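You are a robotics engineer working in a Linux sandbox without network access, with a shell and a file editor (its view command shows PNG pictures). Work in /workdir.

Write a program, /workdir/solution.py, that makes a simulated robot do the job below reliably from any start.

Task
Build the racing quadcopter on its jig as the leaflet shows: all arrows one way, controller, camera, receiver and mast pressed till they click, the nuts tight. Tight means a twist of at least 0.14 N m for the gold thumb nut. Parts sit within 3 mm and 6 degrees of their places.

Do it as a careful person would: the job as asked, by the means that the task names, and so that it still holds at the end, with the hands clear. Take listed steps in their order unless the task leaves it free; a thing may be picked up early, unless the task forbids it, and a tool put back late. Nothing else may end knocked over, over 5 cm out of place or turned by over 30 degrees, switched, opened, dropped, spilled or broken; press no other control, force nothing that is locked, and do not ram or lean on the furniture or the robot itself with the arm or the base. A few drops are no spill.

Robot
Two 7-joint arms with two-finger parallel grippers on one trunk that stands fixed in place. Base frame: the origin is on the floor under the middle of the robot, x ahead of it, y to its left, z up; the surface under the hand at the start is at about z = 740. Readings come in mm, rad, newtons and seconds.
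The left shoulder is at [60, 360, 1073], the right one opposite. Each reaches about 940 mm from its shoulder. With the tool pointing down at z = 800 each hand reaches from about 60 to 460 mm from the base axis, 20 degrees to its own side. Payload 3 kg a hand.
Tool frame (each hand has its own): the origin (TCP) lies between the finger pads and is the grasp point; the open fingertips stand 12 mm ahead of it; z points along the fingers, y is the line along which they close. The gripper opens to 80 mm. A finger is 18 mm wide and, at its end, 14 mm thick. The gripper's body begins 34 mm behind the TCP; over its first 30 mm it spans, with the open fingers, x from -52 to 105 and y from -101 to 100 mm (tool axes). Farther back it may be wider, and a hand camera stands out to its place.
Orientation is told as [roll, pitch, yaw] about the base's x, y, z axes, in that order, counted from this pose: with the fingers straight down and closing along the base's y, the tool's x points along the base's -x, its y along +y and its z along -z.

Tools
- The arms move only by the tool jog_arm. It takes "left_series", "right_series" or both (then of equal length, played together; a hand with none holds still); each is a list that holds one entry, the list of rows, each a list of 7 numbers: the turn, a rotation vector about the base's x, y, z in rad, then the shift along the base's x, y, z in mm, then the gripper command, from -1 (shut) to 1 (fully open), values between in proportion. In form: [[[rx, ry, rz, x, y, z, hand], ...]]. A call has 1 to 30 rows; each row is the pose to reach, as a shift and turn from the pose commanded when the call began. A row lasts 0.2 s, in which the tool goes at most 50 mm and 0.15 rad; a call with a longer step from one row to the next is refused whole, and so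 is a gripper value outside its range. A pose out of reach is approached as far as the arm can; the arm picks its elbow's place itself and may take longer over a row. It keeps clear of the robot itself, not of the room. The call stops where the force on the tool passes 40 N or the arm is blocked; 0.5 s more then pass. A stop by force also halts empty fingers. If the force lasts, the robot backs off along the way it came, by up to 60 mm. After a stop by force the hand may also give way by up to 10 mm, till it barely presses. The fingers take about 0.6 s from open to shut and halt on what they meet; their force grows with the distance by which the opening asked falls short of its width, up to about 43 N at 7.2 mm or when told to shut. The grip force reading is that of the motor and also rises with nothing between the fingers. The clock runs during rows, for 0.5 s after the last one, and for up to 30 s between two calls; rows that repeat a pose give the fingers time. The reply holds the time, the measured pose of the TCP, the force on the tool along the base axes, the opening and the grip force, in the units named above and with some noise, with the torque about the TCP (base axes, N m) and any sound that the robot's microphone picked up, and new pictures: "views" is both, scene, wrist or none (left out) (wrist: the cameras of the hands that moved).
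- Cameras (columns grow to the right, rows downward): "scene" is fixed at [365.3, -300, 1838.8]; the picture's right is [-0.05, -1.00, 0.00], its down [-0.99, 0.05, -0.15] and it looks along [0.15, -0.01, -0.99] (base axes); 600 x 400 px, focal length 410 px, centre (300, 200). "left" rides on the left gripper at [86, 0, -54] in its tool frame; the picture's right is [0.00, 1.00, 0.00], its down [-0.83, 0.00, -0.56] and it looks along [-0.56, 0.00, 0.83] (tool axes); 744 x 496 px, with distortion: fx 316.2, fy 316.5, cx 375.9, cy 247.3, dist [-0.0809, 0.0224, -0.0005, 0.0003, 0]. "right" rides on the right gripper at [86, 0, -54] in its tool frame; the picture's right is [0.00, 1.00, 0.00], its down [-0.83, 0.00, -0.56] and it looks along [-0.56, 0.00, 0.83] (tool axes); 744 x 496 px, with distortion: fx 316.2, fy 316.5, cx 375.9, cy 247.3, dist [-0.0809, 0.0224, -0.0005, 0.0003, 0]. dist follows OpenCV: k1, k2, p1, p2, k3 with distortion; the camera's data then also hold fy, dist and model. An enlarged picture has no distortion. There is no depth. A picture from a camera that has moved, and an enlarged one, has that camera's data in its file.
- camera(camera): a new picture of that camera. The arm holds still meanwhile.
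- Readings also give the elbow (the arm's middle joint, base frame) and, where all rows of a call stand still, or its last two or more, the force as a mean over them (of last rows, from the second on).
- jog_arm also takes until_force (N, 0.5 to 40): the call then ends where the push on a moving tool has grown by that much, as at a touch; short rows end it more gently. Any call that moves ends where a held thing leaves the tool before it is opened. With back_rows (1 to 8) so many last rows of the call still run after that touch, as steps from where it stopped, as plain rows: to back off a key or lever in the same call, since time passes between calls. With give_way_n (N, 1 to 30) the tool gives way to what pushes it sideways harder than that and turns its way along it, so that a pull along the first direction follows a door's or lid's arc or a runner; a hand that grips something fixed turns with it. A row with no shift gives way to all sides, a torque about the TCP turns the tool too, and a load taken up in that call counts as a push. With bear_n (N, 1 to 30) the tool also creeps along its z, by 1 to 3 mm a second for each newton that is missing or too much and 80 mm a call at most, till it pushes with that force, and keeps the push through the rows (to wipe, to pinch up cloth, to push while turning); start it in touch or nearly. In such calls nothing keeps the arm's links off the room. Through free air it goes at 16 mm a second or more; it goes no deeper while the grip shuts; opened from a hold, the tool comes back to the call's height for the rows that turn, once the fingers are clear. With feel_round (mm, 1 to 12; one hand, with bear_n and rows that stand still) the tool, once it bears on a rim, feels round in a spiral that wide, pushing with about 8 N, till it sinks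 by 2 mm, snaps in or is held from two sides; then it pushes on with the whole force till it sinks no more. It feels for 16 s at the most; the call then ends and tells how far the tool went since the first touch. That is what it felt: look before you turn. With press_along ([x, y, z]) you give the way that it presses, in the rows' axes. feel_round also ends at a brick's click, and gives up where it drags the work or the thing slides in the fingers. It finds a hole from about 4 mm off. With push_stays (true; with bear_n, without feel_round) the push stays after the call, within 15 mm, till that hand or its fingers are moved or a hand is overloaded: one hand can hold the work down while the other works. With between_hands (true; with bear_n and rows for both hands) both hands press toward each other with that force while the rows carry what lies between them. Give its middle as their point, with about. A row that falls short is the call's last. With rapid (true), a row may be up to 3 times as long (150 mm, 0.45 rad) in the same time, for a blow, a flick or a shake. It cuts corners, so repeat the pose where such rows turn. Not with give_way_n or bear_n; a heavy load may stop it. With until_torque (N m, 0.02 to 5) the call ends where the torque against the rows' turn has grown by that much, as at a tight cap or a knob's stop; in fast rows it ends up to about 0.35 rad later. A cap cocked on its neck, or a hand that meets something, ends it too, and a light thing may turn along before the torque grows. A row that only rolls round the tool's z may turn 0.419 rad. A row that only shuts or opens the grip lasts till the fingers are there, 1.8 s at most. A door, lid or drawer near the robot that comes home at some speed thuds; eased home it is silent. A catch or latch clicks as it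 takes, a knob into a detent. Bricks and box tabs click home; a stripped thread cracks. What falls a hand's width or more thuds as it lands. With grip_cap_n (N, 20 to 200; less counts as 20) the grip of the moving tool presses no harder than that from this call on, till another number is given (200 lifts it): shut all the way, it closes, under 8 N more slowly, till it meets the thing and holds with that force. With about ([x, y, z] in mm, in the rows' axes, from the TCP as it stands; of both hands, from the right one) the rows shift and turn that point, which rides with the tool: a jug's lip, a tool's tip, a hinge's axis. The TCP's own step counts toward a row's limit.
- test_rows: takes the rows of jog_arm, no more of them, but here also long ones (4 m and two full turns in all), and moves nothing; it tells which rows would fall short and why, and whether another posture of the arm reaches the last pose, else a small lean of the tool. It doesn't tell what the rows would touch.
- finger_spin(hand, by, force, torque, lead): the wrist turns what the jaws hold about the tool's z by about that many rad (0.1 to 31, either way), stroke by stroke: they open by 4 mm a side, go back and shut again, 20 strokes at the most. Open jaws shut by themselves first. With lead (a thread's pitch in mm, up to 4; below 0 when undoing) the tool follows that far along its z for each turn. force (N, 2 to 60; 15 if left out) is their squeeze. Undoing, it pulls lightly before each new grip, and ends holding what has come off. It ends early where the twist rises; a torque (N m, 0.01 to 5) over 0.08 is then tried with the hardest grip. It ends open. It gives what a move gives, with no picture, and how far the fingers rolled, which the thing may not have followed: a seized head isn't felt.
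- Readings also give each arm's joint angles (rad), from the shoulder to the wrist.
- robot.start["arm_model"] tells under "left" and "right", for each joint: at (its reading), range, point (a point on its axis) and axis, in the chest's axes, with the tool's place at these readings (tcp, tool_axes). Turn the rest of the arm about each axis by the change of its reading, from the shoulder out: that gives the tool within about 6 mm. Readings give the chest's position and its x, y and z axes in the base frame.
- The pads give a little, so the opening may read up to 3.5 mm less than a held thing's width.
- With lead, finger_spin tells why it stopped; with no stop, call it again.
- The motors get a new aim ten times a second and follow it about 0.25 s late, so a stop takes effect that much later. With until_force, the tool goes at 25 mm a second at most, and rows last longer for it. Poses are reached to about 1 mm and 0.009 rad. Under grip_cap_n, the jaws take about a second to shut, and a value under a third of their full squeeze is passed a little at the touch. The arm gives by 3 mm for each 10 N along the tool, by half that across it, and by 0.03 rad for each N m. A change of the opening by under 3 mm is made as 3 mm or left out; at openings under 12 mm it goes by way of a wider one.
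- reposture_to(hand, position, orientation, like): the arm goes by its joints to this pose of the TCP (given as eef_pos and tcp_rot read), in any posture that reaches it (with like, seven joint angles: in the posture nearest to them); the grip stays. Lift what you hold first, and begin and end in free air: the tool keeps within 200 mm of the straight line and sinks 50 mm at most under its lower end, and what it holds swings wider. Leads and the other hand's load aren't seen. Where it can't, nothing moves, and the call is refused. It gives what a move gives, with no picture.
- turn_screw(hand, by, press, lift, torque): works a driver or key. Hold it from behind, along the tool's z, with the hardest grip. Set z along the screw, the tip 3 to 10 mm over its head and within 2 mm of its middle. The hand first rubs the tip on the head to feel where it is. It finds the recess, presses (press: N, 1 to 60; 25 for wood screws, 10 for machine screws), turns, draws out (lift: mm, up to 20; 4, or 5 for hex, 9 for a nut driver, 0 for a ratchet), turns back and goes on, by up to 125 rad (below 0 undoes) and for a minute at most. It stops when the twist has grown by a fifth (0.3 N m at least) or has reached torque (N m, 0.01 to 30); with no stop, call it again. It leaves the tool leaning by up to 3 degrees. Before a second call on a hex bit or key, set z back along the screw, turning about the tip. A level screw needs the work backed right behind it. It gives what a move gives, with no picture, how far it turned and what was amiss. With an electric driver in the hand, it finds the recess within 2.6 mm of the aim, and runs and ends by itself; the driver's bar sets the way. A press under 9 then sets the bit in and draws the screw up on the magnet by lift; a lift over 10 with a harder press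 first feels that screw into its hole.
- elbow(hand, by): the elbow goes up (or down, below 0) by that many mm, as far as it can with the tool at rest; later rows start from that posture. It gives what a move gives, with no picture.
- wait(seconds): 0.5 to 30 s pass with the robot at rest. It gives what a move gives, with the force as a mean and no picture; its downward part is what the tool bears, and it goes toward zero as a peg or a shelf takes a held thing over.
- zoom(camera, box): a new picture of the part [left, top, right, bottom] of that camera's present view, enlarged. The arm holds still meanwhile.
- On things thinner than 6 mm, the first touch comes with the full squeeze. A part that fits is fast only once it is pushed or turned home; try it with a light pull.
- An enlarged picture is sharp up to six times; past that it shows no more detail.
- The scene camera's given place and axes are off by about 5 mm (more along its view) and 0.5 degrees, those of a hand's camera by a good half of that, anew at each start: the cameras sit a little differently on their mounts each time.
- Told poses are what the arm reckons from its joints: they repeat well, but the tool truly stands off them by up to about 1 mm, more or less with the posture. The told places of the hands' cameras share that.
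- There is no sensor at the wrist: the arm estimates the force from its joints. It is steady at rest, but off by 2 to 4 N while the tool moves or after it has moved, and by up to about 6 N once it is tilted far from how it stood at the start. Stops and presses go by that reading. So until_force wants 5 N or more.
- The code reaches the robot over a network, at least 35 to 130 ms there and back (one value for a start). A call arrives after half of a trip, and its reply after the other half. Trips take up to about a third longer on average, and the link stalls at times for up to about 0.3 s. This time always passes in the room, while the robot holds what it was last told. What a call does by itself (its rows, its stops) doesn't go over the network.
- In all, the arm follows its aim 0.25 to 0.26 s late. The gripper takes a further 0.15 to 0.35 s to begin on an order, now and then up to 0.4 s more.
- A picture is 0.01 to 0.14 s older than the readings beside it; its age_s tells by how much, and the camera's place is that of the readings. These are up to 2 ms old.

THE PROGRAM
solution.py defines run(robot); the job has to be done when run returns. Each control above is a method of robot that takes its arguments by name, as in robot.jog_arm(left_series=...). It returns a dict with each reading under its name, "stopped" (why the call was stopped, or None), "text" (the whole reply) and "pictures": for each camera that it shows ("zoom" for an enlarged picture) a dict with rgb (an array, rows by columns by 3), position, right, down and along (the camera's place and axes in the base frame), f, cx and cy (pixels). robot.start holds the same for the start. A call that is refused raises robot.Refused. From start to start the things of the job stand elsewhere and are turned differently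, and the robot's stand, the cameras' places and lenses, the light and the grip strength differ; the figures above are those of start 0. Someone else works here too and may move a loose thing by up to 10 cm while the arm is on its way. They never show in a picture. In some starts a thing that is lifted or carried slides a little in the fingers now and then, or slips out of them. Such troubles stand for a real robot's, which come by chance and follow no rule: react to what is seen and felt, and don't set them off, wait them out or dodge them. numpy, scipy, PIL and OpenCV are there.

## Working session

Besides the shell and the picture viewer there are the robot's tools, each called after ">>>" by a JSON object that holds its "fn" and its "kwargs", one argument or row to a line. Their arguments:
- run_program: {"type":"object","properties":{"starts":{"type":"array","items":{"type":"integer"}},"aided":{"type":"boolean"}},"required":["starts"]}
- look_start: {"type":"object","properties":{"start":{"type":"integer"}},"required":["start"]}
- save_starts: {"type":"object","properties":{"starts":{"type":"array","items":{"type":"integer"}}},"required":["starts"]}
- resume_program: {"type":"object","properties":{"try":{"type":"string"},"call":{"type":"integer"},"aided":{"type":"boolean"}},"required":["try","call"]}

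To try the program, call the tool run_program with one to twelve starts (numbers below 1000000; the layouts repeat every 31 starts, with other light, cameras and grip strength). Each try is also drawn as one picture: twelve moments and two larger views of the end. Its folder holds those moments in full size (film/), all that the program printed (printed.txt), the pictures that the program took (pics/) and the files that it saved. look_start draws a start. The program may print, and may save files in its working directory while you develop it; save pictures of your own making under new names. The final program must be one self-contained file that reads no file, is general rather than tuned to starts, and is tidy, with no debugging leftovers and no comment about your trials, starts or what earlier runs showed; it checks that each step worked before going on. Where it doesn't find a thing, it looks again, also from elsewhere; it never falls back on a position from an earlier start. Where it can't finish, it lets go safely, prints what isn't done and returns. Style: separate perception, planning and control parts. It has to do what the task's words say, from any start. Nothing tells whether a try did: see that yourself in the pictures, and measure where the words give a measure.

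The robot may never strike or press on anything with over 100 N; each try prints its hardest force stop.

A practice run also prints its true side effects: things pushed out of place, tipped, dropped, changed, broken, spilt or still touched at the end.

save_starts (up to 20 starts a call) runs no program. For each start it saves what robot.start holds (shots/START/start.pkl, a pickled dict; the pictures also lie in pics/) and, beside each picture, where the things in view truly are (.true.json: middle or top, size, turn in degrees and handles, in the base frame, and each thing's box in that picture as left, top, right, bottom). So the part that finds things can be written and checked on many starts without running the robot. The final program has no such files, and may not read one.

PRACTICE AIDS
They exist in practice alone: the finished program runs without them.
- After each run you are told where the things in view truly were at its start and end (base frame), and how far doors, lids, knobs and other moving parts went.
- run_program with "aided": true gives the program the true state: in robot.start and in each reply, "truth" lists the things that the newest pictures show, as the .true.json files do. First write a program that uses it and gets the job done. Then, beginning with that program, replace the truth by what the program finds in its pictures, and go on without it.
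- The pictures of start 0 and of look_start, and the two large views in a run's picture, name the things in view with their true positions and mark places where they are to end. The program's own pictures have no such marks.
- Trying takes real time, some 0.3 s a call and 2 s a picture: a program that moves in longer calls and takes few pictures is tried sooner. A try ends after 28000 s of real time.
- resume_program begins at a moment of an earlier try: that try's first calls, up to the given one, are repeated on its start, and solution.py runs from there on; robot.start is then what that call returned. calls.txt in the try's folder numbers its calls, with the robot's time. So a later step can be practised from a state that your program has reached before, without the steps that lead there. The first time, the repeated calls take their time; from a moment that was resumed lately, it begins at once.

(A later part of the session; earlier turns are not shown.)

```bash
cd /workdir; cat src/g_arm.py src/h_route.py src/i_grasp.py
```

```text
# =====================================================================================
# Planning, part 1: an arm's kinematics
# =====================================================================================

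WRIST_REACH = 710.0
BALL = unit(np.array([p for p in itertools.product((-1, -0.4, 0.4, 1), repeat=3) if np.abs(p).max() == 1]))


class Arm:
    def __init__(self, start, side):
        self.side, model = side, start["arm_model"][side]
        axes, origin = np.array(start["chest axes"]), np.array(start["chest position"])
        self.rest, self.limits = np.array(model["at"]), np.array(model["range"])
        self.points, self.axes = np.array(model["point"]) @ axes + origin, unit(np.array(model["axis"]) @ axes)
        self.tool = shift(*np.array(model["tcp"]) @ axes + origin)
        self.tool[:3, :3] = Rotation.from_matrix((np.array(model["tool_axes"]) @ axes).T).as_matrix()
        self.shoulder, wrist = self.points[0], apply(inverse(self.tool), self.points[5])
        self.wrist_behind, self.wrist_aside = -wrist[2], norm(wrist[:2])
        self.crosses = np.cross(self.axes[:, None], np.eye(3)[None]).transpose(0, 2, 1)
        self.squares = self.crosses @ self.crosses

    def forward(self, joints):
        """The tool's pose, and each joint's place and axis."""
        angles = (joints - self.rest)[:, None, None]
        links = np.tile(np.eye(4), (7, 1, 1))
        links[:, :3, :3] += np.sin(angles) * self.crosses + (1 - np.cos(angles)) * self.squares
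        links[:, :3, 3] = self.points - np.einsum("kij,kj->ki", links[:, :3, :3], self.points)
        for k in range(1, 7):
            links[k] = links[k - 1] @ links[k]
        points = np.einsum("kij,kj->ki", links[:, :3, :3], self.points) + links[:, :3, 3]
        return links[6] @ self.tool, points, np.einsum("kij,kj->ki", links[:, :3, :3], self.axes)

    def track(self, joints, pose, rounds=12):
        """The joints that reach the pose with the least motion from these, or None."""
        for _ in range(rounds):
            tool, points, axes = self.forward(joints)
            spin = cv2.Rodrigues(pose[:3, :3] @ tool[:3, :3].T)[0].ravel()
            miss = np.r_[(pose[:3, 3] - tool[:3, 3]) / 1000, spin]
            if norm(miss[:3]) < 5e-4 and norm(spin) < 2e-3:
                return joints
            slopes = np.vstack([np.cross(axes, tool[:3, 3] - points).T / 1000, axes.T])
            change = slopes.T @ np.linalg.solve(slopes @ slopes.T + 1e-5 * np.eye(6), miss)
            joints = joints + change * min(1, 0.4 / np.abs(change).max())
        return None

    def stretch(self, pose):
        """How far from the shoulder the wrist is at the least, with the tool in this pose."""
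        shoulder = apply(inverse(pose), self.shoulder)
        return np.hypot(shoulder[2] + self.wrist_behind, norm(shoulder[:2]) - self.wrist_aside)

    def posture(self, pose):
        """The joints that reach the pose with the elbow up, or None."""
        if self.stretch(pose) > WRIST_REACH:
            return None
        behind = pose[:3, 3] - self.wrist_behind * pose[:3, 2] - self.shoulder
        joints = np.array([np.arctan2(behind[1], behind[0]) * self.axes[0, 2], 0.3, 0, 1.8, 0, 1.04, 0])
        tool, _, axes = self.forward(joints)
        joints[6] = np.arctan2(np.cross(tool[:3, 1], pose[:3, 1]) @ axes[6], tool[:3, 1] @ pose[:3, 1])
        joints = self.track(joints, pose, 25)
        if joints is not None:
            joints[6] = self.limits[6].mean() + wrap(joints[6] - self.limits[6].mean())
        return joints

    def slack(self, joints):
        """How far (rad) the joints are from the ends of their ranges; below zero also when the arm is too stretched."""
        stretch = norm(self.forward(joints)[1][5] - self.shoulder) - WRIST_REACH
        return min((joints - self.limits[:, 0]).min(), (self.limits[:, 1] - joints).min()) - max(stretch, 0) / 10

    def balls(self, joints):
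        """Middles and radii of balls that cover the arm from the elbow on; the last three cover the hand."""
        tool, points, axes = self.forward(joints)
        elbow, wrist, flange, beside = points[3], points[5], points[6], 72 * axes[5] * self.axes[0, 2]
        middles = [elbow + 45 * axes[3], elbow - 45 * axes[3], wrist, wrist + beside]
        middles += [flange - height * tool[:3, 2] for height in (20, 85, 150)]
        middles += [elbow + share * (wrist - elbow) + aside * beside
                    for share, aside in ((0.2, 0), (0.4, 0.2), (0.6, 0.7), (0.8, 1))]
        middles += list(apply(tool, [(0, -55, -60), (0, 55, -60), (65, 0, -60)]))
        return np.array(middles), np.array([72, 72, 64, 62, 52, 54, 58, 72, 68, 60, 56, 65, 65, 50.0])
# =====================================================================================
# Planning, part 2: routes through free air
# =====================================================================================

STRIDE, SWING = 46.0, 0.14  # the longest step and turn of one row
SNUG = 2.5  # the sideways margin that will do near the two ends of a route
PARKS = {"left": shift(360, 520, 1000) @ TOOL_DOWN, "right": shift(380, -380, 990) @ TOOL_DOWN}


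def leg(start, end, long_way=False):
    """Rows that lead straight from one pose to another, start and end gently, and turn the short or the long way."""
    yaw = wrap(heading_of(end) - heading_of(start))
    yaw -= long_way * np.copysign(2 * np.pi, yaw)
    tip = step_between(start, turn(z=-yaw) @ end)[3:]
    travel = end[:3, 3] - start[:3, 3]
    length = max(norm(travel) / STRIDE, np.hypot(yaw, norm(tip)) / SWING, 0.01)
    steps = np.array([0.45] + [1.0] * max(0, int(np.ceil(length - 0.9))) + [0.45] * int(length > 0.45))
    rows = []
    for share in np.cumsum(steps) / steps.sum():
        rows.append(turn(z=share * yaw) @ turn(*share * tip) @ start)
        rows[-1][:3, 3] = start[:3, 3] + share * travel
    return rows


def upright_leg(start, end):
    """The rows straight up or down, with a halt at both ends; none if there is no way to go."""
    return [start] + leg(start, end) + [end] if abs(start[2, 3] - end[2, 3]) > 0.5 else []


def subdivided(start, end):
    step = step_between(start, end)
    count = int(max(norm(step[:3]) / 49.5, norm(step[3:]) / 0.148)) + 1
    return [moved(start, step * k / count) for k in range(1, count + 1)]


def put_at(pose, place):
    return shift(*place - pose[:3, 3]) @ pose


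class Planner:
    """Plans for one arm, while the other one is parked."""

    def __init__(self, world, arm, other):
        self.world, self.arm, self.beside = world, arm, other.balls(other.posture(PARKS[other.side]))

    def arm_clear(self, joints):
        middles, radii = self.arm.balls(joints)
        gaps = norm(middles[:, None] - self.beside[0]) - radii[:, None] - self.beside[1]
        points = (middles[:, None] + radii[:, None, None] * BALL)[:-3].reshape(-1, 3)
        return gaps.min() > 40 and self.world.rise(points, WIDE, self.world.things) < -5

    def reaches(self, pose):
        joints = self.arm.posture(pose)
        return joints is not None and self.arm.slack(joints) > 0.12 and self.arm_clear(joints)

    def simulate(self, joints, rows):
        """The joints at the end of the rows, or None where the arm would not get through."""
        least = min(0.06, self.arm.slack(joints) - 0.01)
        grace = 0 if self.arm_clear(joints) else 5
        for number, row in enumerate(rows):
            joints = self.arm.track(joints, row)
            if joints is None or self.arm.slack(joints) < least:
                return None
            if number >= grace and (len(rows) - number) % 2 and not self.arm_clear(joints):
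                return None
        return joints

    def headroom(self, poses, width, load, margin=ROOMY):
        """How far the hand, with its load, has to go up at each pose to pass over everything."""
        poses, things = np.array(poses), self.world.others(load and load.thing)
        points = [finger_points(width)[::3], PALM_POINTS[::2]]
        points += [apply(load.hold, part_points(load.thing.kind))] if load else []
        points = placed(poses, np.vstack(points))
        clutter = (self.world.clutter_at(points) - points[..., 2]).max(1) if margin == ROOMY else -np.inf
        return np.maximum(self.world.rise(points, margin, things) + margin, np.minimum(clutter, 60 + self.world.level - poses[:, 2, 3]))

    def ways(self, start, end):
        """Straight across, or else by a place where the hand can turn freely; each way as stages with their choices."""
        top, shoulder = max(start[2, 3], end[2, 3]), self.arm.shoulder
        ends = [[raised(pose, max(0, height - pose[2, 3])) for pose in (start, end)] for height in (0, top, top + 45, top + 140)]
        yield [[upright_leg(start, first) + leg(first, last, long_way) + upright_leg(last, end)
                for long_way, (first, last) in itertools.product((False, True), ends)]]
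        hubs = [shoulder * [1, 1, 0] + [reach * np.cos(angle), -np.sign(shoulder[1]) * reach * np.sin(angle), self.world.level + height]
                for reach, angle, height in itertools.product((440, 550), (-0.05, 0.25, 0.55), (150, 250))]
        for hub in sorted(hubs, key=lambda hub: norm(hub - start[:3, 3]) + norm(hub - end[:3, 3])):
            there, back = put_at(start, hub), put_at(end, hub)
            yield [[upright_leg(start, first) + leg(first, there) for first, _ in ends],
                   [leg(there, back, long_way) for long_way in (False, True)],
                   [leg(back, last) + upright_leg(last, end) for _, last in ends]]

    def route(self, start, joints, end, width, load=None, onward=()):
        """Rows from start to end that touch nothing, and after which the arm can go onward; or None."""
        def clear(rows, roomy):
            dense = [moved(a, step_between(a, b) * share) for a, b in zip(rows[:1] + rows, rows) for share in (0.33, 0.67, 1)]
            far = [pose for pose in dense if min(norm((pose - other)[:2, 3]) for other in (start, end)) > 45]
            return self.headroom(dense, width, load, SNUG).max() < -2 and (
                not far or self.headroom(far, width, load, roomy).max() < 0)

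        def search(joints, stages, roomy):
            if not stages:
                return [] if self.simulate(joints, list(onward)) is not None else None
            for rows in stages[0]:
                after = self.simulate(joints, rows) if clear(rows, roomy) else None
                rest = None if after is None else search(after, stages[1:], roomy)
                if rest is not None:
                    return rows + rest
            return None

        return next(filter(None, (search(joints, stages, roomy) for roomy in (ROOMY, WIDE) for stages in self.ways(start, end))), None)

    def viewpoint(self, pose):
        """The pose, a little way back from this one, from which the open hand's camera looks at what it is to take."""
        for back in (pose @ shift(z=-50), raised(pose, 50)):
            rise = self.headroom([back], FULLY_OPEN, None, WIDE)[0] + 4
            if rise < 45:
                return raised(back, max(0, rise))
        return None

    def hover(self, pose, width, load, least=10.0):
        """The pose straight above this one from which the hand can set off."""
        for height in np.arange(least, 130, 8):
            if self.headroom([raised(pose, height)], width, load, SNUG + 0.5)[0] < -3:
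                return raised(pose, height)
        return raised(pose, 130)
# =====================================================================================
# Planning, part 3: grasps, ways to let go, and strokes that draw a far part nearer
# =====================================================================================

Grasp = namedtuple("Grasp", "pose opening pinch firm cost")
Release = namedtuple("Release", "turns cost pose rest")
Stroke = namedtuple("Stroke", "start pull cost")
LEANS = np.array([0, 15, -15, 28, -26, -34, 40, 49, 55]) * DEG  # about the closing line; above zero the camera goes up
LEAN_AT_RELEASE = {"standoff": 9 * DEG, "mast": 9 * DEG, "nut": 15 * DEG, "camera": 20 * DEG, "receiver": 20 * DEG,
                   "controller": 30 * DEG, "power board": 30 * DEG}
HOES = ("orange arm", "white arm")


def tool_frame(across, ahead):
    pose = np.eye(4)
    ahead = unit(ahead - (ahead @ across) * across)
    pose[:3, :3] = np.c_[np.cross(across, ahead), across, ahead]
    return pose


def pinch_poses(pose, pinch):
    """Each way to set the fingers at this pinch of a part: the tool's pose, its lean, and whether it is square on."""
    point, upright = apply(pose, pinch.point), pose[2, 2] > 0.85
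    lines = np.outer((1, -1), unit(np.array(pinch.axis, float))) if pinch.axis else at_height(circle(0, 0, 1, 24), 0)
    for across in lines @ pose[:3, :3].T:
        if abs(across[2]) > (0.45 if pinch.axis or upright else 0.14):
            continue
        if upright:
            yield shift(*point) @ tool_frame(across, -pose[:3, 2]) @ shift(z=pinch.sink - 12), 0.0, True
        for closing in [unit(across * [1, 1, 0])] * int(abs(across[2]) < 0.27) + [across] * int(abs(across[2]) > 0.14):
            for lean in LEANS[int(pose[2, 2] > 0.9995):]:
                inset = shift(4.5 * np.clip(lean / 0.5, -1, 1), 0, pinch.sink * (1 - 0.3 * abs(lean)) - 12)
                yield shift(*point) @ tool_frame(closing, -UP) @ turn(y=lean) @ inset, lean, False


def skew_pinches(thing):
    """Pinches along every level line through a small part that is not round from above."""
    if thing.shape.radius > 45 or thing.kind in ROUND and abs(thing.pose[2, 2]) > 0.7:
        return []
    middle = np.r_[thing.shape.solids[0].middle[:2], thing.shape.middle[2]]
    points, pinches = part_points(thing.kind) - middle, []
    for line in at_height(circle(0, 0, 1, 24)[:12], 0):
        along, aside = np.array([line, np.cross(UP, line)]) @ thing.pose[:3, :3]
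        extent = points[np.abs(points @ aside) < 11] @ along
        point = middle + along * (extent.max() + extent.min()) / 2
        pinches.append(Pinch(tuple(point), tuple(along), np.ptp(extent), 5, 0.8, 2.5, True))
    return pinches


def grasps(world, thing, things, pinches):
    """The grasps at these pinches of a part at which the hand touches none of these things, cheapest first."""
    found, spare = [], 0 if "plate" in thing.kind else 1
    for pinch in pinches:
        options = list(pinch_poses(thing.pose, pinch))
        if not options:
            continue
        poses = np.array([option[0] for option in options])
        tips = [placed(poses, (PAD[PAD[:, 1] == 0] + [0, pinch.width / 2, 0]) * [1, side, 1])[..., 2].min(1) for side in (1, -1)]
        limit = apply(thing.pose, pinch.point)[2] - np.minimum(tips[0], tips[1]) - 10 * np.abs(poses[:, 2, 1]) - pinch.least + 1e-6
        shut = np.maximum(finger_rise(world, poses, pinch.width, things) + spare, palm_rise(world, poses, things + [thing]))
        todo = np.flatnonzero(shut < limit)
        for play, price in ((13, 0.0), (7.5, 0.5)):
            opening = min(pinch.width + play, FULLY_OPEN)
            if not len(todo):
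                break
            rise = np.maximum(shut[todo], finger_rise(world, poses[todo], opening, things + [thing]) + spare).clip(0)
            fits = rise < limit[todo]
            chosen, rise, todo = todo[fits], rise[fits], todo[~fits]
            if not len(chosen):
                continue
            final = poses[chosen].copy()
            final[:, 2, 3] += rise
            palm = placed(final, PALM_POINTS[::3])
            price = price + 0.5 * (finger_rise(world, final, opening, things, WIDE) > 1)
            price = price + 0.5 * (palm_rise(world, final, things, ROOMY) > -3)
            price = price + 1.5 * ((world.clutter_at(palm) > palm[..., 2]).sum(1) > 2)
            for pose, index, extra in zip(final, chosen, price + rise / 8):
                _, lean, square = options[index]
                found.append(Grasp(pose, opening, pinch, square and pinch.cost < 1, pinch.cost + abs(lean) * 1.5 + extra))
    return sorted(found, key=lambda grasp: grasp.cost)


def load_of(thing, tool, pinch):
    """The load as the fingers leave it when they shut at that pinch: square between their pads."""
    hold = inverse(tool) @ thing.pose
    point = apply(hold, pinch.point)
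    if pinch.axis:
        line = hold[:3, :3] @ unit(np.array(pinch.axis, float))
        spin = np.cross(line * np.sign(line[1]), ACROSS) * ([0, 0, 1] if "plate" in thing.kind else 1)
    else:
        spin = np.cross(hold[:3, 2], hold[:3, 2] * [1, 0, 1])
    hold = shift(*point * [1, 0, 1]) @ turn(*spin) @ shift(*-point) @ hold
    if thing.kind == "standoff" and hold[2, 2] > 0:  # its two ends are alike
        hold = hold @ shift(z=30) @ turn(x=np.pi)
    return Load(thing, hold, pinch)


def seat_options(world, seat, load):
    """The ways to bring a part to its seat, as (cost, tool pose, opening at which to let go), cheapest first."""
    spins = np.linspace(0, 2 * np.pi, 24, endpoint=False) if seat.kind in ROUND else [0]
    poses = np.array([world.jig.pose @ seat.pose @ turn(z=spin) @ inverse(load.hold) for spin in spins])
    things, width = world.fixed() + world.to_come(seat), load.pinch.width
    shut, options = hand_rise(world, poses, width, things), {}
    for play, price in ((5, 1.0), (8, 0.4), (13, 0.0)):
        opening = min(width + play, FULLY_OPEN)
        rise = np.maximum(shut, finger_rise(world, poses, opening, things))
        price = price + 0.5 * (finger_rise(world, poses, opening, things, WIDE) > 0.5)
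        options.update({k: (price[k], poses[k], opening) for k in np.flatnonzero(rise < 0.6)})
    return sorted(options.values(), key=lambda option: option[0])


@functools.cache
def turns_to_upright(kind):
    """For each rest of a part, how many times it has to be set down anew until it stands upright."""
    ups = [rest[2, :3] for rest in rests(kind)]
    lines = [unit(np.array(pinch.axis or ALONG, float)) for pinch in PINCHES[kind]]
    counts = [0] + [4] * (len(ups) - 1)
    for _, (a, b) in itertools.product(range(3), itertools.permutations(range(len(ups)), 2)):
        if ups[a] @ ups[b] > -0.3 and any(abs(line @ ups[a]) < 0.3 and abs(line @ ups[b]) < 0.3 for line in lines):
            counts[a] = min(counts[a], counts[b] + 1)
    return counts


def opening_for(load):
    return min(load.pinch.width + 9, FULLY_OPEN)


def releases(level, load):
    """The ways to set the load down at the origin of a bare table, best first. A skew load keeps its side down."""
    kind, found = load.thing.kind, []
    hand = np.vstack([finger_points(opening_for(load))[::2], PALM_POINTS[::3]])
    margins = np.where(hand[:, 2] < -33, 3.0, 0.2)
    for number, rest in enumerate(rests(kind)):
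        if kind in ROUND and number:
            down = inverse(load.hold)[:2, 2]
            rest = rest @ turn(z=np.arctan2(-rest[2, 1], -rest[2, 0]) - np.arctan2(down[1], down[0]))
        tool = rest @ inverse(load.hold)
        if abs(tool[2, 1]) > 0.45 or load.pinch.skew and number != rest_of(kind, load.thing.pose):
            continue
        for lean in np.arange(0, LEAN_AT_RELEASE.get(kind, 6 * DEG) + 1e-6, 3 * DEG):
            pose = turn(*tool[:3, 1] * lean * np.sign(np.cross(tool[:3, 2], -UP) @ tool[:3, 1])) @ rest
            pose = raised(pose, -apply(pose, load.thing.shape.corners)[:, 2].min())
            drop = max(0.0, (margins - apply(pose @ inverse(load.hold), hand)[:, 2]).max())
            if drop < (2.5 if load.thing.shape.radius < 50 else 7) and (pose @ inverse(load.hold))[2, 2] < -0.35:
                found.append(Release(turns_to_upright(kind)[number], 4 * lean + drop / 3, raised(pose, level + drop), raised(rest, level)))
                break
    return sorted(found, key=lambda release: release[:2])


def free_spots(world, thing, shoulders, avoid):
    """Places on the bare table, within easy reach from these shoulders, that have room for a part; best first."""
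    jig, pitch = world.jig.middle, 5.0
    places = np.stack(np.mgrid[jig[0] - 340:jig[0] + 150:pitch, jig[1] - 420:jig[1] + 520:pitch], -1)
    taken = world.heights(places, WIDE, world.others(thing)) > world.level + 1
    taken |= world.clutter_at(places) > world.level + 1
    taken |= (np.abs(places - jig[:2]) < np.abs(world.jig.high - jig)[:2] + 15).all(-1)
    room = distance_transform_edt(np.pad(~taken, 1))[1:-1, 1:-1] * pitch
    reach = np.array([norm(places - shoulder[:2]) for shoulder in shoulders])
    cost = (-np.minimum(room - 0.8 * thing.shape.radius, 40) / 12 + np.maximum(reach.max(0) - 660, 0) / 30 + np.maximum(420 - reach.min(0), 0) / 30
            + norm(places - thing.middle[:2]) / 600 + norm(places - jig[:2]) / 400)
    for out, distance in world.walls:
        cost += np.maximum(130 - distance + places @ out[:2], 0) / 30
    for other in avoid:
        cost += np.maximum(150 + thing.shape.radius / 2 - norm(places - other.middle[:2]), 0) / 15
    cost[(room < min(thing.shape.radius, 34) + 4) | (reach.max(0) > 780)] = np.inf
    spots = []
    while len(spots) < 16 and np.isfinite(cost.min()):
        spots.append(places[np.unravel_index(cost.argmin(), cost.shape)])
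        cost[norm(places - spots[-1]) < 35] = np.inf
    return spots


def is_hoe(load):
    """Whether a motor arm is held by its motor so that its bar slopes away from the hand."""
    bar = -load.hold[:3, 0]
    return load.thing.kind in HOES and bar[2] > 0.4 and abs(bar[1]) < 0.55 and inverse(load.hold)[0, 3] > 80


def strokes(world, load, target, shoulder, things):
    """The ways to lower the bar's end behind a far part and to draw that toward the shoulder, cheapest first."""
    home, points, found = np.arctan2(*(shoulder - target.middle)[1::-1]), apply(target.pose, part_points(target.kind)), []
    bar, tip = apply(load.hold, part_points(load.thing.kind)), SHAPES[load.thing.kind].corners[:, 0].min()
    aims = [apply(target.pose, pinch.point) for pinch in PINCHES[target.kind] if pinch.cost < 1][:3 if target.shape.radius > 50 else 1]
    for aim, aside in itertools.product(aims, (0, 10, -10, 20, -20, 30, -30, 42, -42)):
        frame = flat(*aim[:2], target.low[2], home + aside * DEG)
        pulls = np.arange(8, 121, 8)
        path = world.heights(points[:, :2] + pulls[:, None, None] * frame[:2, 0], WIDE, things).max(1) < target.low[2] + 1
        length = pulls[np.cumprod(path) > 0].max(initial=0) - 12
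        band = apply(inverse(frame), points)
        band = band[np.abs(band[:, 1]) < 10]
        for slope in np.array([38, 32, 26, 21]) * DEG if length > 30 else []:
            behind = (band[:, 0] - (band[:, 2] + 0.5) / np.tan(slope)).min() - 2
            start = frame @ shift(behind, 0, 2.5) @ turn(y=-slope) @ shift(-tip) @ inverse(load.hold)
            poses = np.array([shift(*frame[:3, 0] * pull) @ start for pull in np.linspace(0, length + 6, 12)])
            clear = (hand_rise(world, poses, load.pinch.width, things, WIDE) < -2) & (world.rise(placed(poses, bar), WIDE, things) < -1)
            pull = (length + 6) * (np.cumprod(clear).sum() - 1) / 11
            if pull > 35 and hand_rise(world, poses[:1], load.pinch.width, [target], WIDE)[0] < -2:
                found.append(Stroke(start, pull * frame[:3, 0], abs(aside) / 40 - 3 * slope - pull / 40))
    return sorted(found, key=lambda stroke: stroke.cost)
```

```bash
cd /workdir; cat src/j_tactics.py src/k_hand.py
```

```text
# =====================================================================================
# Planning, part 4: what to do next with a part.
# A goal is what the part is wanted for: a seat to fill, or a far part to draw nearer with it.
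# =====================================================================================

Move = namedtuple("Move", "side grasp direct")  # direct: in this grasp the part can serve its goal at once
EASY_STRETCH = 688.0


def turn_between(start, end):
    return norm(step_between(start, end)[3:])


class Tactics:
    def __init__(self, world, planners):
        self.world, self.planners, self.verdicts = world, planners, {}

    def nearest_side(self, thing):
        return min(self.planners, key=lambda side: norm(thing.middle - self.planners[side].arm.shoulder))

    def side_for(self, goal):
        return self.nearest_side(goal) if isinstance(goal, Thing) else "right"

    def last_seat(self, thing):
        return self.world.open_seats(thing.kind)[-1]

    def strain(self, side, pose):
        return max(0.0, self.planners[side].arm.stretch(pose) - EASY_STRETCH) / 10

    def can_take(self, side, grasp):
        """Whether the arm gets to the grasp, to the place above it, and to the place from which it looks at it."""
        planner = self.planners[side]
        if not planner.reaches(grasp.pose):
            return False
        poses = planner.viewpoint(grasp.pose), planner.hover(grasp.pose, FULLY_OPEN, None)
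        return all(pose is not None and planner.reaches(pose) for pose in poses)

    def all_grasps(self, thing, things):
        """Pairs of side and grasp that are not plainly too far; the skew ones come last."""
        for pinches in (PINCHES[thing.kind], skew_pinches(thing)):
            for grasp, side in itertools.product(grasps(self.world, thing, things, pinches), ("right", "left")):
                if self.planners[side].arm.stretch(grasp.pose) < WRIST_REACH:
                    yield side, grasp

    def seat_poses(self, seat, load, start):
        """The (tool pose, opening to let go) pairs with which the right hand can seat the load, best first."""
        options = seat_options(self.world, seat, load)
        options.sort(key=lambda option: option[0] + 0.1 * turn_between(start, option[1]) + 0.15 * abs(heading_of(option[1])))
        return ((pose, opening) for _, pose, opening in options if self.planners["right"].reaches(pose))

    def strokes(self, target, load, things):
        """The strokes on a far part that the nearer arm can make with this load, best first."""
        side = self.nearest_side(target)
        planner = self.planners[side]
        options = strokes(self.world, load, target, planner.arm.shoulder, things)
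        options.sort(key=lambda stroke: stroke.cost + self.strain(side, stroke.start))
        return (stroke for stroke in options if all(
            planner.reaches(pose) for pose in (stroke.start, raised(stroke.start, 40), shift(*stroke.pull) @ stroke.start)))

    def serves(self, thing, grasp, goal):
        load = load_of(thing, grasp.pose, grasp.pinch)
        if isinstance(goal, Thing):
            return is_hoe(load) and any(self.strokes(goal, load, self.world.others(thing, goal)))
        return grasp.firm and any(self.seat_poses(goal, load, grasp.pose))

    def first_release(self, thing, grasp):
        load = load_of(thing, grasp.pose, grasp.pinch)
        return next(iter(releases(self.world.level, load)), None)

    def promising(self, thing, goal, things):
        """Whether a part that lay there could next be used for the goal, or at least be turned toward upright."""
        side, turns = self.side_for(goal), turns_to_upright(thing.kind)[rest_of(thing.kind, thing.pose)]
        for grasp in grasps(self.world, thing, things, PINCHES[thing.kind]):
            if self.strain(side, grasp.pose) == 0:
                release = turns and self.first_release(thing, grasp)
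                useful = release and release.turns < turns if turns else self.serves(thing, grasp, goal)
                if useful and self.can_take(side, grasp):
                    return True
        return False

    def set_downs(self, side, load, start, goal, avoid=()):
        """Tool poses at which to let go of the load so that it is nearer to its goal, each with the part's pose then."""
        world, thing, planner = self.world, load.thing, self.planners[side]
        things = world.others(thing)
        later = things + ([] if isinstance(goal, Thing) else world.to_come(goal))
        spots = free_spots(world, thing, [planner.arm.shoulder, self.planners[self.side_for(goal)].arm.shoulder], avoid)
        for release, spot in itertools.product(releases(world.level, load)[:2], spots):
            ahead = heading_of(start) - heading_of(release.pose @ inverse(load.hold))
            frames = np.array([flat(*spot, 0, ahead + k * np.pi / 6) for k in sorted(range(-6, 6), key=abs)])
            tools, points = frames @ release.pose @ inverse(load.hold), placed(frames @ release.rest, part_points(thing.kind))
            free = world.heights(points[..., :2], ROOMY, things).max(1) < world.level + 1
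            free &= (world.clutter_at(points) > world.level + 1).mean(1) < 0.1
            free &= hand_rise(world, tools, opening_for(load), things, WIDE) < 0.6
            usable = ((tool, frame @ release.rest) for frame, tool in zip(frames[free], tools[free])
                      if self.strain(side, tool) == 0 and planner.reaches(tool) and planner.reaches(raised(tool, 80))
                      and self.promising(Thing(thing.kind, frame @ release.rest, 2.0), goal, later))
            yield from itertools.islice(usable, 2)

    def direct_moves(self, thing, goal, start):
        side, options = self.side_for(goal), grasps(self.world, thing, self.world.others(thing), PINCHES[thing.kind])
        for grasp in sorted(options, key=lambda grasp: self.effort(side, grasp, start)):
            if self.strain(side, grasp.pose) < 3 and self.serves(thing, grasp, goal) and self.can_take(side, grasp):
                yield Move(side, grasp, True)

    def effort(self, side, grasp, start):
        return (grasp.cost + 0.25 * turn_between(start, grasp.pose) + 0.1 * abs(heading_of(grasp.pose))
                + self.strain(side, grasp.pose) + 0.3 * (side == "left"))

    def moves(self, thing, goal, at_once, starts):
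        """The ways to take a part with the hands that stand at these starts, best first."""
        if at_once and self.side_for(goal) in starts:
            yield from self.direct_moves(thing, goal, starts[self.side_for(goal)])
        ranked = []
        for side, grasp in self.all_grasps(thing, self.world.others(thing)):
            release = side in starts and self.first_release(thing, grasp)
            if release:
                ranked.append((10 * release.turns + release.cost + self.effort(side, grasp, starts[side]), side, grasp))
        reachable = (entry for entry in sorted(ranked, key=lambda entry: entry[0]) if self.can_take(*entry[1:]))
        for _, side, grasp in itertools.islice(reachable, 12):
            load = load_of(thing, grasp.pose, grasp.pinch)
            if any(self.set_downs(side, load, grasp.pose, goal)):
                yield Move(side, grasp, False)

    def awkward(self, thing):
        """Whether a part would be hard to take, if it stayed where it is until its turn."""
        place = thing.kind, *np.round(thing.middle / 4)
        if place not in self.verdicts:
            later = self.world.fixed() + self.world.to_come(self.last_seat(thing))
            self.verdicts[place] = not any(self.strain(side, grasp.pose) == 0 and self.can_take(side, grasp)
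                                           for side, grasp in self.all_grasps(thing, later))
        return self.verdicts[place]

    def fewest_in_the_way(self, thing, ways):
        """The loose parts that block that one of the ways which has the fewest; a way is a test for one part."""
        near = [other for other in self.world.loose() if other is not thing and norm(other.middle - thing.middle) < 330]
        return min(([other for other in near if blocks(other)] for blocks in itertools.islice(ways, 25)), key=len, default=None)

    def pinch_blockers(self, thing):
        """The loose parts that keep the hands from a part; None if no hand would reach it even without them."""
        return self.fewest_in_the_way(thing, (
            lambda other, grasp=grasp: hand_rise(self.world, grasp.pose[None], grasp.opening, [other])[0] > 0.05
            for side, grasp in self.all_grasps(thing, self.world.fixed())
            if self.planners[side].reaches(grasp.pose)))

    def stroke_blockers(self, target):
        """The loose parts that are in the way of drawing a far part nearer; None if it cannot be done anyhow."""
        hoe = Thing(HOES[0], np.eye(4), 0.0)
        pinch = PINCHES[hoe.kind][-1]
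        loads = [load_of(hoe, pose, pinch) for pose, lean, _ in pinch_poses(hoe.pose, pinch) if round(lean / DEG) in (-34, 49)]

        def blocks(other, stroke, load):
            shares = np.linspace(0, min(1, 70 / norm(stroke.pull)), 8)[:, None, None]
            points = np.vstack([apply(target.pose, part_points(target.kind)) + UP, apply(stroke.start, np.vstack(
                [apply(load.hold, part_points(hoe.kind)), finger_points(pinch.width), PALM_POINTS]))]) + shares * stroke.pull
            return (other.heights(points, WIDE + 2) > points[..., 2] - 3).any()

        return self.fewest_in_the_way(target, (
            functools.partial(blocks, stroke=stroke, load=load) for load in filter(is_hoe, loads)
            for stroke in itertools.islice(self.strokes(target, load, self.world.fixed()), 12)))
# =====================================================================================
# Control, part 1: an arm with its gripper and camera
# =====================================================================================

GRIP_CAP = 60.0  # above the full squeeze; it only makes the fingers shut more gently


def camera_pose(picture):
    pose = shift(*picture["position"])
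    axes = np.array([picture["right"], picture["down"], picture["along"]]).T
    pose[:3, :3] = Rotation.from_matrix(axes).as_matrix()
    return pose


class Dropped(Exception):
    """The part has left the fingers."""


class Hand:
    """Moves count from the measured pose, so that each one also makes up for what the one before fell short."""

    def __init__(self, robot, side):
        self.robot, self.side, self.arm = robot, side, Arm(robot.start, side)
        self.opening, self.load, self.least_width, self.sounds = FULLY_OPEN, None, 0.0, ""
        self.read(robot.start)
        picture = robot.start["pictures"][side]
        self.mount = inverse(self.pose) @ camera_pose(picture)
        self.lens, self.neutral = View(picture, np.eye(4)), table_colour([picture["rgb"]])

    def read(self, reply):
        def reading(name):
            return np.array(reply[f"{self.side}_{name}"], float)

        self.pose = np.eye(4)
        self.pose[:3, :3] = Rotation.from_euler("xyz", reading("tcp_rot")).as_matrix() @ TOOL_DOWN[:3, :3]
        self.pose[:3, 3] = reading("eef_pos")
        self.joints, self.width, self.force = reading("joint angles"), float(reading("width")), reading("force")
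        self.stopped, self.sounds = reply["stopped"], self.sounds + str(reply.get("heard") or "")
        log.reply(self, reply)  #dev
        if self.load and self.width < self.least_width:
            raise Dropped

    def use(self, tool, **arguments):
        self.read(getattr(self.robot, tool)(hand=self.side, **arguments))

    def jog(self, steps, **options):
        """One call with these steps (a shift, then a turn) from the present aim. Returns why it stopped, or None."""
        grip = float(np.clip(2 * self.opening / FULLY_OPEN - 1, -1, 1))
        rows = [[float(number) for number in (*step[3:], *step[:3], grip)] for step in steps]
        log.call(self, rows, options)  #dev
        self.read(self.robot.jog_arm(**{f"{self.side}_series": [rows]}, **options))
        return self.stopped

    def follow(self, poses, **options):
        """Goes through the poses. Returns why it did not get to the last one, or None."""
        poses = list(poses)
        while poses:
            poses = subdivided(self.pose, poses[0]) + poses[1:]
            steps = [step_between(self.pose, pose) for pose in poses[:30]]
            steps = list(itertools.takewhile(lambda step: norm(step[3:]) < 2.9, steps))
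            if self.jog(steps, **options):
                return self.stopped
            miss, poses = step_between(self.pose, poses[len(steps) - 1]), poses[len(steps):]
            if norm(miss[:3]) > 15 or norm(miss[3:]) > 0.12:
                return "the arm fell short"
        return None

    def go(self, pose, **options):
        return self.follow(leg(self.pose, pose), **options)

    def creep(self, pose, stride, **options):
        """Goes straight to the pose in rows of about that length."""
        step = step_between(self.pose, pose)
        count = int(np.clip(np.ceil(max(norm(step[:3]) / stride, norm(step[3:]) / 0.05)), 1, 30))
        return self.jog([step * (k + 1) / count for k in range(count)], **options)

    def hold_still(self, rows=1):
        self.jog(np.zeros((rows, 6)))

    def touch(self, pose, stride, force, near):
        """Creeps toward the pose till the hand meets something, and returns whether it did.

        The force reading wanders, so a stop that is not near the height expected counts only if it comes twice.
        """
        for _ in range(4):
            height = self.pose[2, 3]
            if not self.creep(pose, stride, until_force=force):
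                return False
            if self.pose[2, 3] < near or self.pose[2, 3] > height - 0.4:
                break
        return True

    def grip(self, opening):
        """Moves the fingers; a stop by force halts them, so the order is then given again."""
        self.opening = opening
        for _ in range(3):
            if not self.jog(np.zeros((1, 6)), grip_cap_n=GRIP_CAP):
                break

    def look(self, around=None):
        """A picture; enlarged to show these points, if any are given."""
        camera = self.pose @ self.mount
        if around is None:
            picture = self.robot.camera(camera=self.side)["pictures"][self.side]
        else:
            pixels = np.clip(self.lens.pixels(apply(inverse(camera), around)), 0, self.lens.size)
            share = np.clip((np.ptp(pixels, axis=0) / self.lens.size).max(), 1 / 6, 0.999)
            half = share * self.lens.size / 2
            middle = np.clip((pixels.min(0) + pixels.max(0)) / 2, half, self.lens.size - half)
            edges = np.r_[middle - half, middle + half].tolist()
            picture = self.robot.zoom(camera=self.side, box=edges)["pictures"]["zoom"]
        view = View(picture, camera, [(hand_shape(round(self.width)), self.pose)], self.neutral)
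        log.view(self, view, picture)  #dev
        return view
```

```bash
cd /workdir; cat src/l_rig.py
```

```text
# =====================================================================================
# Control, part 2: moving the arms about, and looking for things
# =====================================================================================

STATIONS = {  # for each round of looking: the camera's place from the jig, how steeply it looks down, and its turn
    "right": [[(-220, -230, 80, 0), (30, -240, 65, 0), (10, 0, 65, 0), (-220, 30, 80, 0)],
              [(-280, -120, 88, 0), (-100, -240, 75, -35), (90, -230, 58, -20), (-90, 60, 75, 20)]],
    "left": [[(-220, 390, 80, 0), (-110, 220, 68, 0), (10, 400, 65, 0)],
             [(-270, 280, 88, 0), (-100, 430, 75, -25), (70, 330, 58, 0)]]}


class Unfinished(Exception):
    """The job cannot go on."""


class Rig:
    """The two arms. One works while the other one is parked, and an empty hand travels open."""

    def __init__(self, robot, world):
        self.hands = {side: Hand(robot, side) for side in PARKS}
        left, right = (hand.arm for hand in self.hands.values())
        self.planners = {"left": Planner(world, left, right), "right": Planner(world, right, left)}
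        self.working = None

    def lift_clear(self, hand, least=0.0):
        planner = self.planners[hand.side]
        heights = [planner.hover(hand.pose, width, hand.load, least)[2, 3] - hand.pose[2, 3]
                   for width in ([hand.width] if hand.load else [hand.width, (hand.width + FULLY_OPEN) / 2, FULLY_OPEN])]
        if max(heights) > 0.5:
            hand.go(raised(hand.pose, max(heights)))

    def travel(self, hand, pose, onward=()):
        """Takes the hand to a pose in free air, from which it can go onward. Returns whether it got there."""
        if self.working not in (None, hand):
            self.park()
        self.working = hand
        self.lift_clear(hand)
        hand.opening = hand.opening if hand.load else FULLY_OPEN
        if abs(hand.joints[2]) > 0.3:
            hand.use("elbow", by=200)
        rows = self.planners[hand.side].route(hand.pose, hand.joints, pose, max(hand.width, hand.opening), hand.load, onward)
        stopped = rows and hand.follow(rows)
        if stopped or not rows:  #dev
            log.say("travel", hand.side, stopped or "no route", hand.pose[:3, 3].round(), pose[:3, 3].round())  #dev
        if stopped:
            hand.hold_still(3)
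        return bool(rows) and not stopped

    def park(self):
        hand = self.working
        for _ in range(3):
            if self.working is None or self.travel(hand, PARKS[hand.side]):
                self.working = None
                return
            hand.go(raised(hand.pose, 40))
        raise Unfinished(f"the {hand.side} arm finds no way back")


class Scout:
    """Takes pictures, and keeps the world up to date with them."""

    def __init__(self, rig, world):
        self.rig, self.world = rig, world

    def look_from(self, hand, place, elevation, yaw=0.0, leeway=180):
        """A picture from that place of the camera, or from so much nearer; None if the hand cannot get there."""
        planner, back = self.rig.planners[hand.side], unit((hand.arm.shoulder - place) * [1, 1, 0])
        pose = turn(z=yaw) @ turn(y=elevation + np.arcsin((TOOL_DOWN @ hand.mount)[2, 2])) @ TOOL_DOWN
        for distance in range(0, leeway + 1, 20):
            pose[:3, 3] = place + distance * back - pose[:3, :3] @ hand.mount[:3, 3]
            if hand.arm.stretch(pose) < EASY_STRETCH and planner.reaches(pose):
                if planner.headroom([pose], FULLY_OPEN, None)[0] < 0 and self.rig.travel(hand, pose):
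                    hand.hold_still()
                    return hand.look()
        return None

    def look_at(self, place, count=2):
        """Up to so many pictures of a place on the table, from different sides."""
        views, bearings = [], []
        tall = [thing for thing in self.world.things
                if thing.high[2] > place[2] + 35 and norm((thing.middle - place)[:2]) > thing.shape.radius / 2]
        for hand in sorted(self.rig.hands.values(),
                           key=lambda hand: norm((place - hand.arm.shoulder)[:2]) - 150 * (hand is self.rig.working)):
            ahead = np.arctan2(*(place - hand.arm.shoulder)[1::-1])
            for elevation, aside in itertools.product((68, 56, 44), (-20, 20, 0, -50, 50)):
                bearing = ahead + aside * DEG
                eye = place - apply(turn(z=bearing) @ turn(y=elevation * DEG), (250, 0, 0))
                hidden = any(thing.shape.hides(apply(inverse(thing.pose), [place + 15 * UP]), apply(inverse(thing.pose), eye), 8)[0]
                             for thing in tall)
                if len(views) < count and not hidden and all(abs(bearing - other) > 0.3 for other in bearings):
                    view = self.look_from(hand, eye, elevation * DEG, bearing, 0)
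                    views, bearings = (views + [view], bearings + [bearing]) if view else (views, bearings)
            if views:
                break
        return views

    def tour(self, hand, number):
        """Pictures of the hand's side of the table, each with the tool's pose."""
        shots = []
        for x, y, elevation, yaw in STATIONS[hand.side][number]:
            view = self.look_from(hand, self.world.jig.middle + [x, y, 330], elevation * DEG, yaw * DEG)
            shots += [(hand.pose, view)] if view else []
        return shots

    def find_jig(self):
        world, hand, views = self.world, self.rig.hands["right"], []
        ahead = hand.arm.shoulder * [1, 1, 0] + [440, 140, world.level + 340]
        world.jig = Thing("jig", shift(*ahead[:2] + [150, 0], world.level), 1.0)
        for y in (0, 170, -130):
            views += filter(None, [self.look_from(hand, ahead + [0, y, 0], 65 * DEG)])
            entry = find_wooden("jig", views, world.level, world.jig.middle)
            log("jig", entry.pose[:3, 3], entry.score)  #dev
            if entry.score > 0.55:
                world.jig.put(entry.pose, 1.0)
                return world.things.append(world.jig)
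        raise Unfinished("the jig is not to be seen")

    def survey(self):
        """Finds the jig, sets the cameras right by it and by the fingers, and then finds everything else."""
        world, hands, shots, finger_views = self.world, list(self.rig.hands.values()), [], []
        for hand in hands:
            hand.go(PARKS[hand.side])
        self.find_jig()
        for number, hand in enumerate(hands):
            own = self.tour(hand, 0)
            finger_views.append(mount_from_fingers(hand.look(apply(hand.pose, FINGERS.corners * 1.1)), hand.pose))
            hand.mount, hand.neutral = finger_views[-1].camera, table_colour([view.rgb for _, view in own])
            shots += [(number, tool, view) for tool, view in own]
        views = [view for _, _, view in shots]

        def remount():
            for number, tool, view in shots:
                view.camera, view.neutral, view.mask = tool @ hands[number].mount, hands[number].neutral, None

        remount()
        pose = find_wooden("jig", views, world.level, world.jig.middle).pose
        (hands[0].mount, hands[1].mount), pose = calibrate([hand.mount for hand in hands], finger_views, shots, pose)
        world.jig.put(flat(*pose[:3, 3], yaw_of(pose)), 0.3)
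        world.level = pose[2, 3]
        remount()
        find_everything(world, views)
        log("missing", KIT - Counter(thing.kind for thing in world.things), [(t.kind, t.middle.round()) for t in world.things if t.kind not in KIT], world.walls)  #dev
        for kind in self.missing_kinds():
            self.follow_hints(kind, 1)
        if self.missing_kinds():
            self.look_around(1)
        log.dump(world)  #dev

    def missing_kinds(self):
        return [kind for kind in SEARCH_ORDER if self.world.missing(kind)]

    def look_around(self, number):
        hands = sorted(self.rig.hands.values(), key=lambda hand: hand is not self.rig.working)
        self.take_stock([view for hand in hands for _, view in self.tour(hand, number)])

    def follow_hints(self, kind, wanted):
        """Takes a closer look at doubtful finds of a kind, as long as so many of it are missing."""
        for _ in range(3):
            hint = max((hint for hint in self.world.hints if hint.kind == kind), key=lambda hint: hint.score, default=None)
            if hint and self.world.missing(kind) >= wanted:
                self.take_stock(self.look_at(apply(hint.pose, SHAPES[kind].middle)))
                self.world.hints = [other for other in self.world.hints if norm(other.pose[:3, 3] - hint.pose[:3, 3]) > 40]

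    def search(self, kind, near=None):
        """Looks for a part until one more of its kind is known: round the place given, at doubtful finds, all over."""
        missing = self.world.missing(kind)
        if near is not None:
            self.take_stock(self.look_at(near))
        for number in (1, 0):
            self.follow_hints(kind, missing)
            if self.world.missing(kind) >= missing:
                self.look_around(number)
        self.follow_hints(kind, missing)

    def take_stock(self, views):
        """Forgets the parts that are no longer where they were, and looks for all that are missing."""
        gone = [thing for thing in self.world.loose() if missed_in(views, thing, self.world)]
        self.world.things = self.world.others(*gone)
        log("stock", "gone", [thing.kind for thing in gone], "missing", self.missing_kinds())  #dev
        find_parts(self.world, views, self.missing_kinds(), fallen=True)

    def find_again(self, thing, near):
        log("find again", thing.kind, near.round())  #dev
        self.world.things = self.world.others(thing)
        self.search(thing.kind, near)

    def inspect(self, hand, thing):
        """Measures a part, and those beside it, from close by. Returns whether it is still there."""
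        hand.hold_still()
        view = hand.look(np.vstack([thing.middle + box(-38, 38, -38, 38, 0, 0), apply(thing.pose, thing.shape.corners * 1.15)]))
        pose, score = close_fit(self.world, thing, view)
        log("inspect", thing.kind, round(score, 2), step_between(thing.pose, pose) * [1, 1, 1, 57, 57, 57])  #dev
        if score < SURE:
            return False
        thing.put(pose, 0.4)
        for other in self.world.loose():
            if other.doubt > 1 and norm(other.middle - thing.middle) < 60 + other.shape.radius:
                if view.sees(apply(other.pose, other.shape.points)).mean() > 0.7:
                    pose, score = close_fit(self.world, other, view)
                    if score > SURE + 0.1:
                        other.put(pose, 0.8)
        return True

    def measure_load(self, hand, view=None):
        """Measures how the part lies in the fingers, and returns whether that is much as it was thought to be."""
        load = hand.load
        if load.pinch.skew:
            return True
        view = view or hand.look(apply(hand.pose @ load.hold, load.thing.shape.corners * 1.3))
        measured, score = held_fit(view, hand.pose, load)
        hand.load = measured if score > 0.35 else load
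        points = part_points(load.thing.kind)
        return norm(apply(hand.load.hold, points) - apply(load.hold, points)).max() < 3 + load.thing.shape.radius / 25

    def finds_seated(self, hand, seat):
        """Whether a part shows on its seat, from where the hand is or else from farther off."""
        home = self.world.jig.pose @ seat.pose
        hand.hold_still()
        view = hand.look(apply(home, np.vstack([SHAPES[seat.kind].corners * 1.15, box(-35, 35, -35, 35, 0, 0)])))
        return is_seated(self.world, seat, view) or any(
            is_seated(self.world, seat, view) for view in self.look_at(apply(home, SHAPES[seat.kind].middle)))
```

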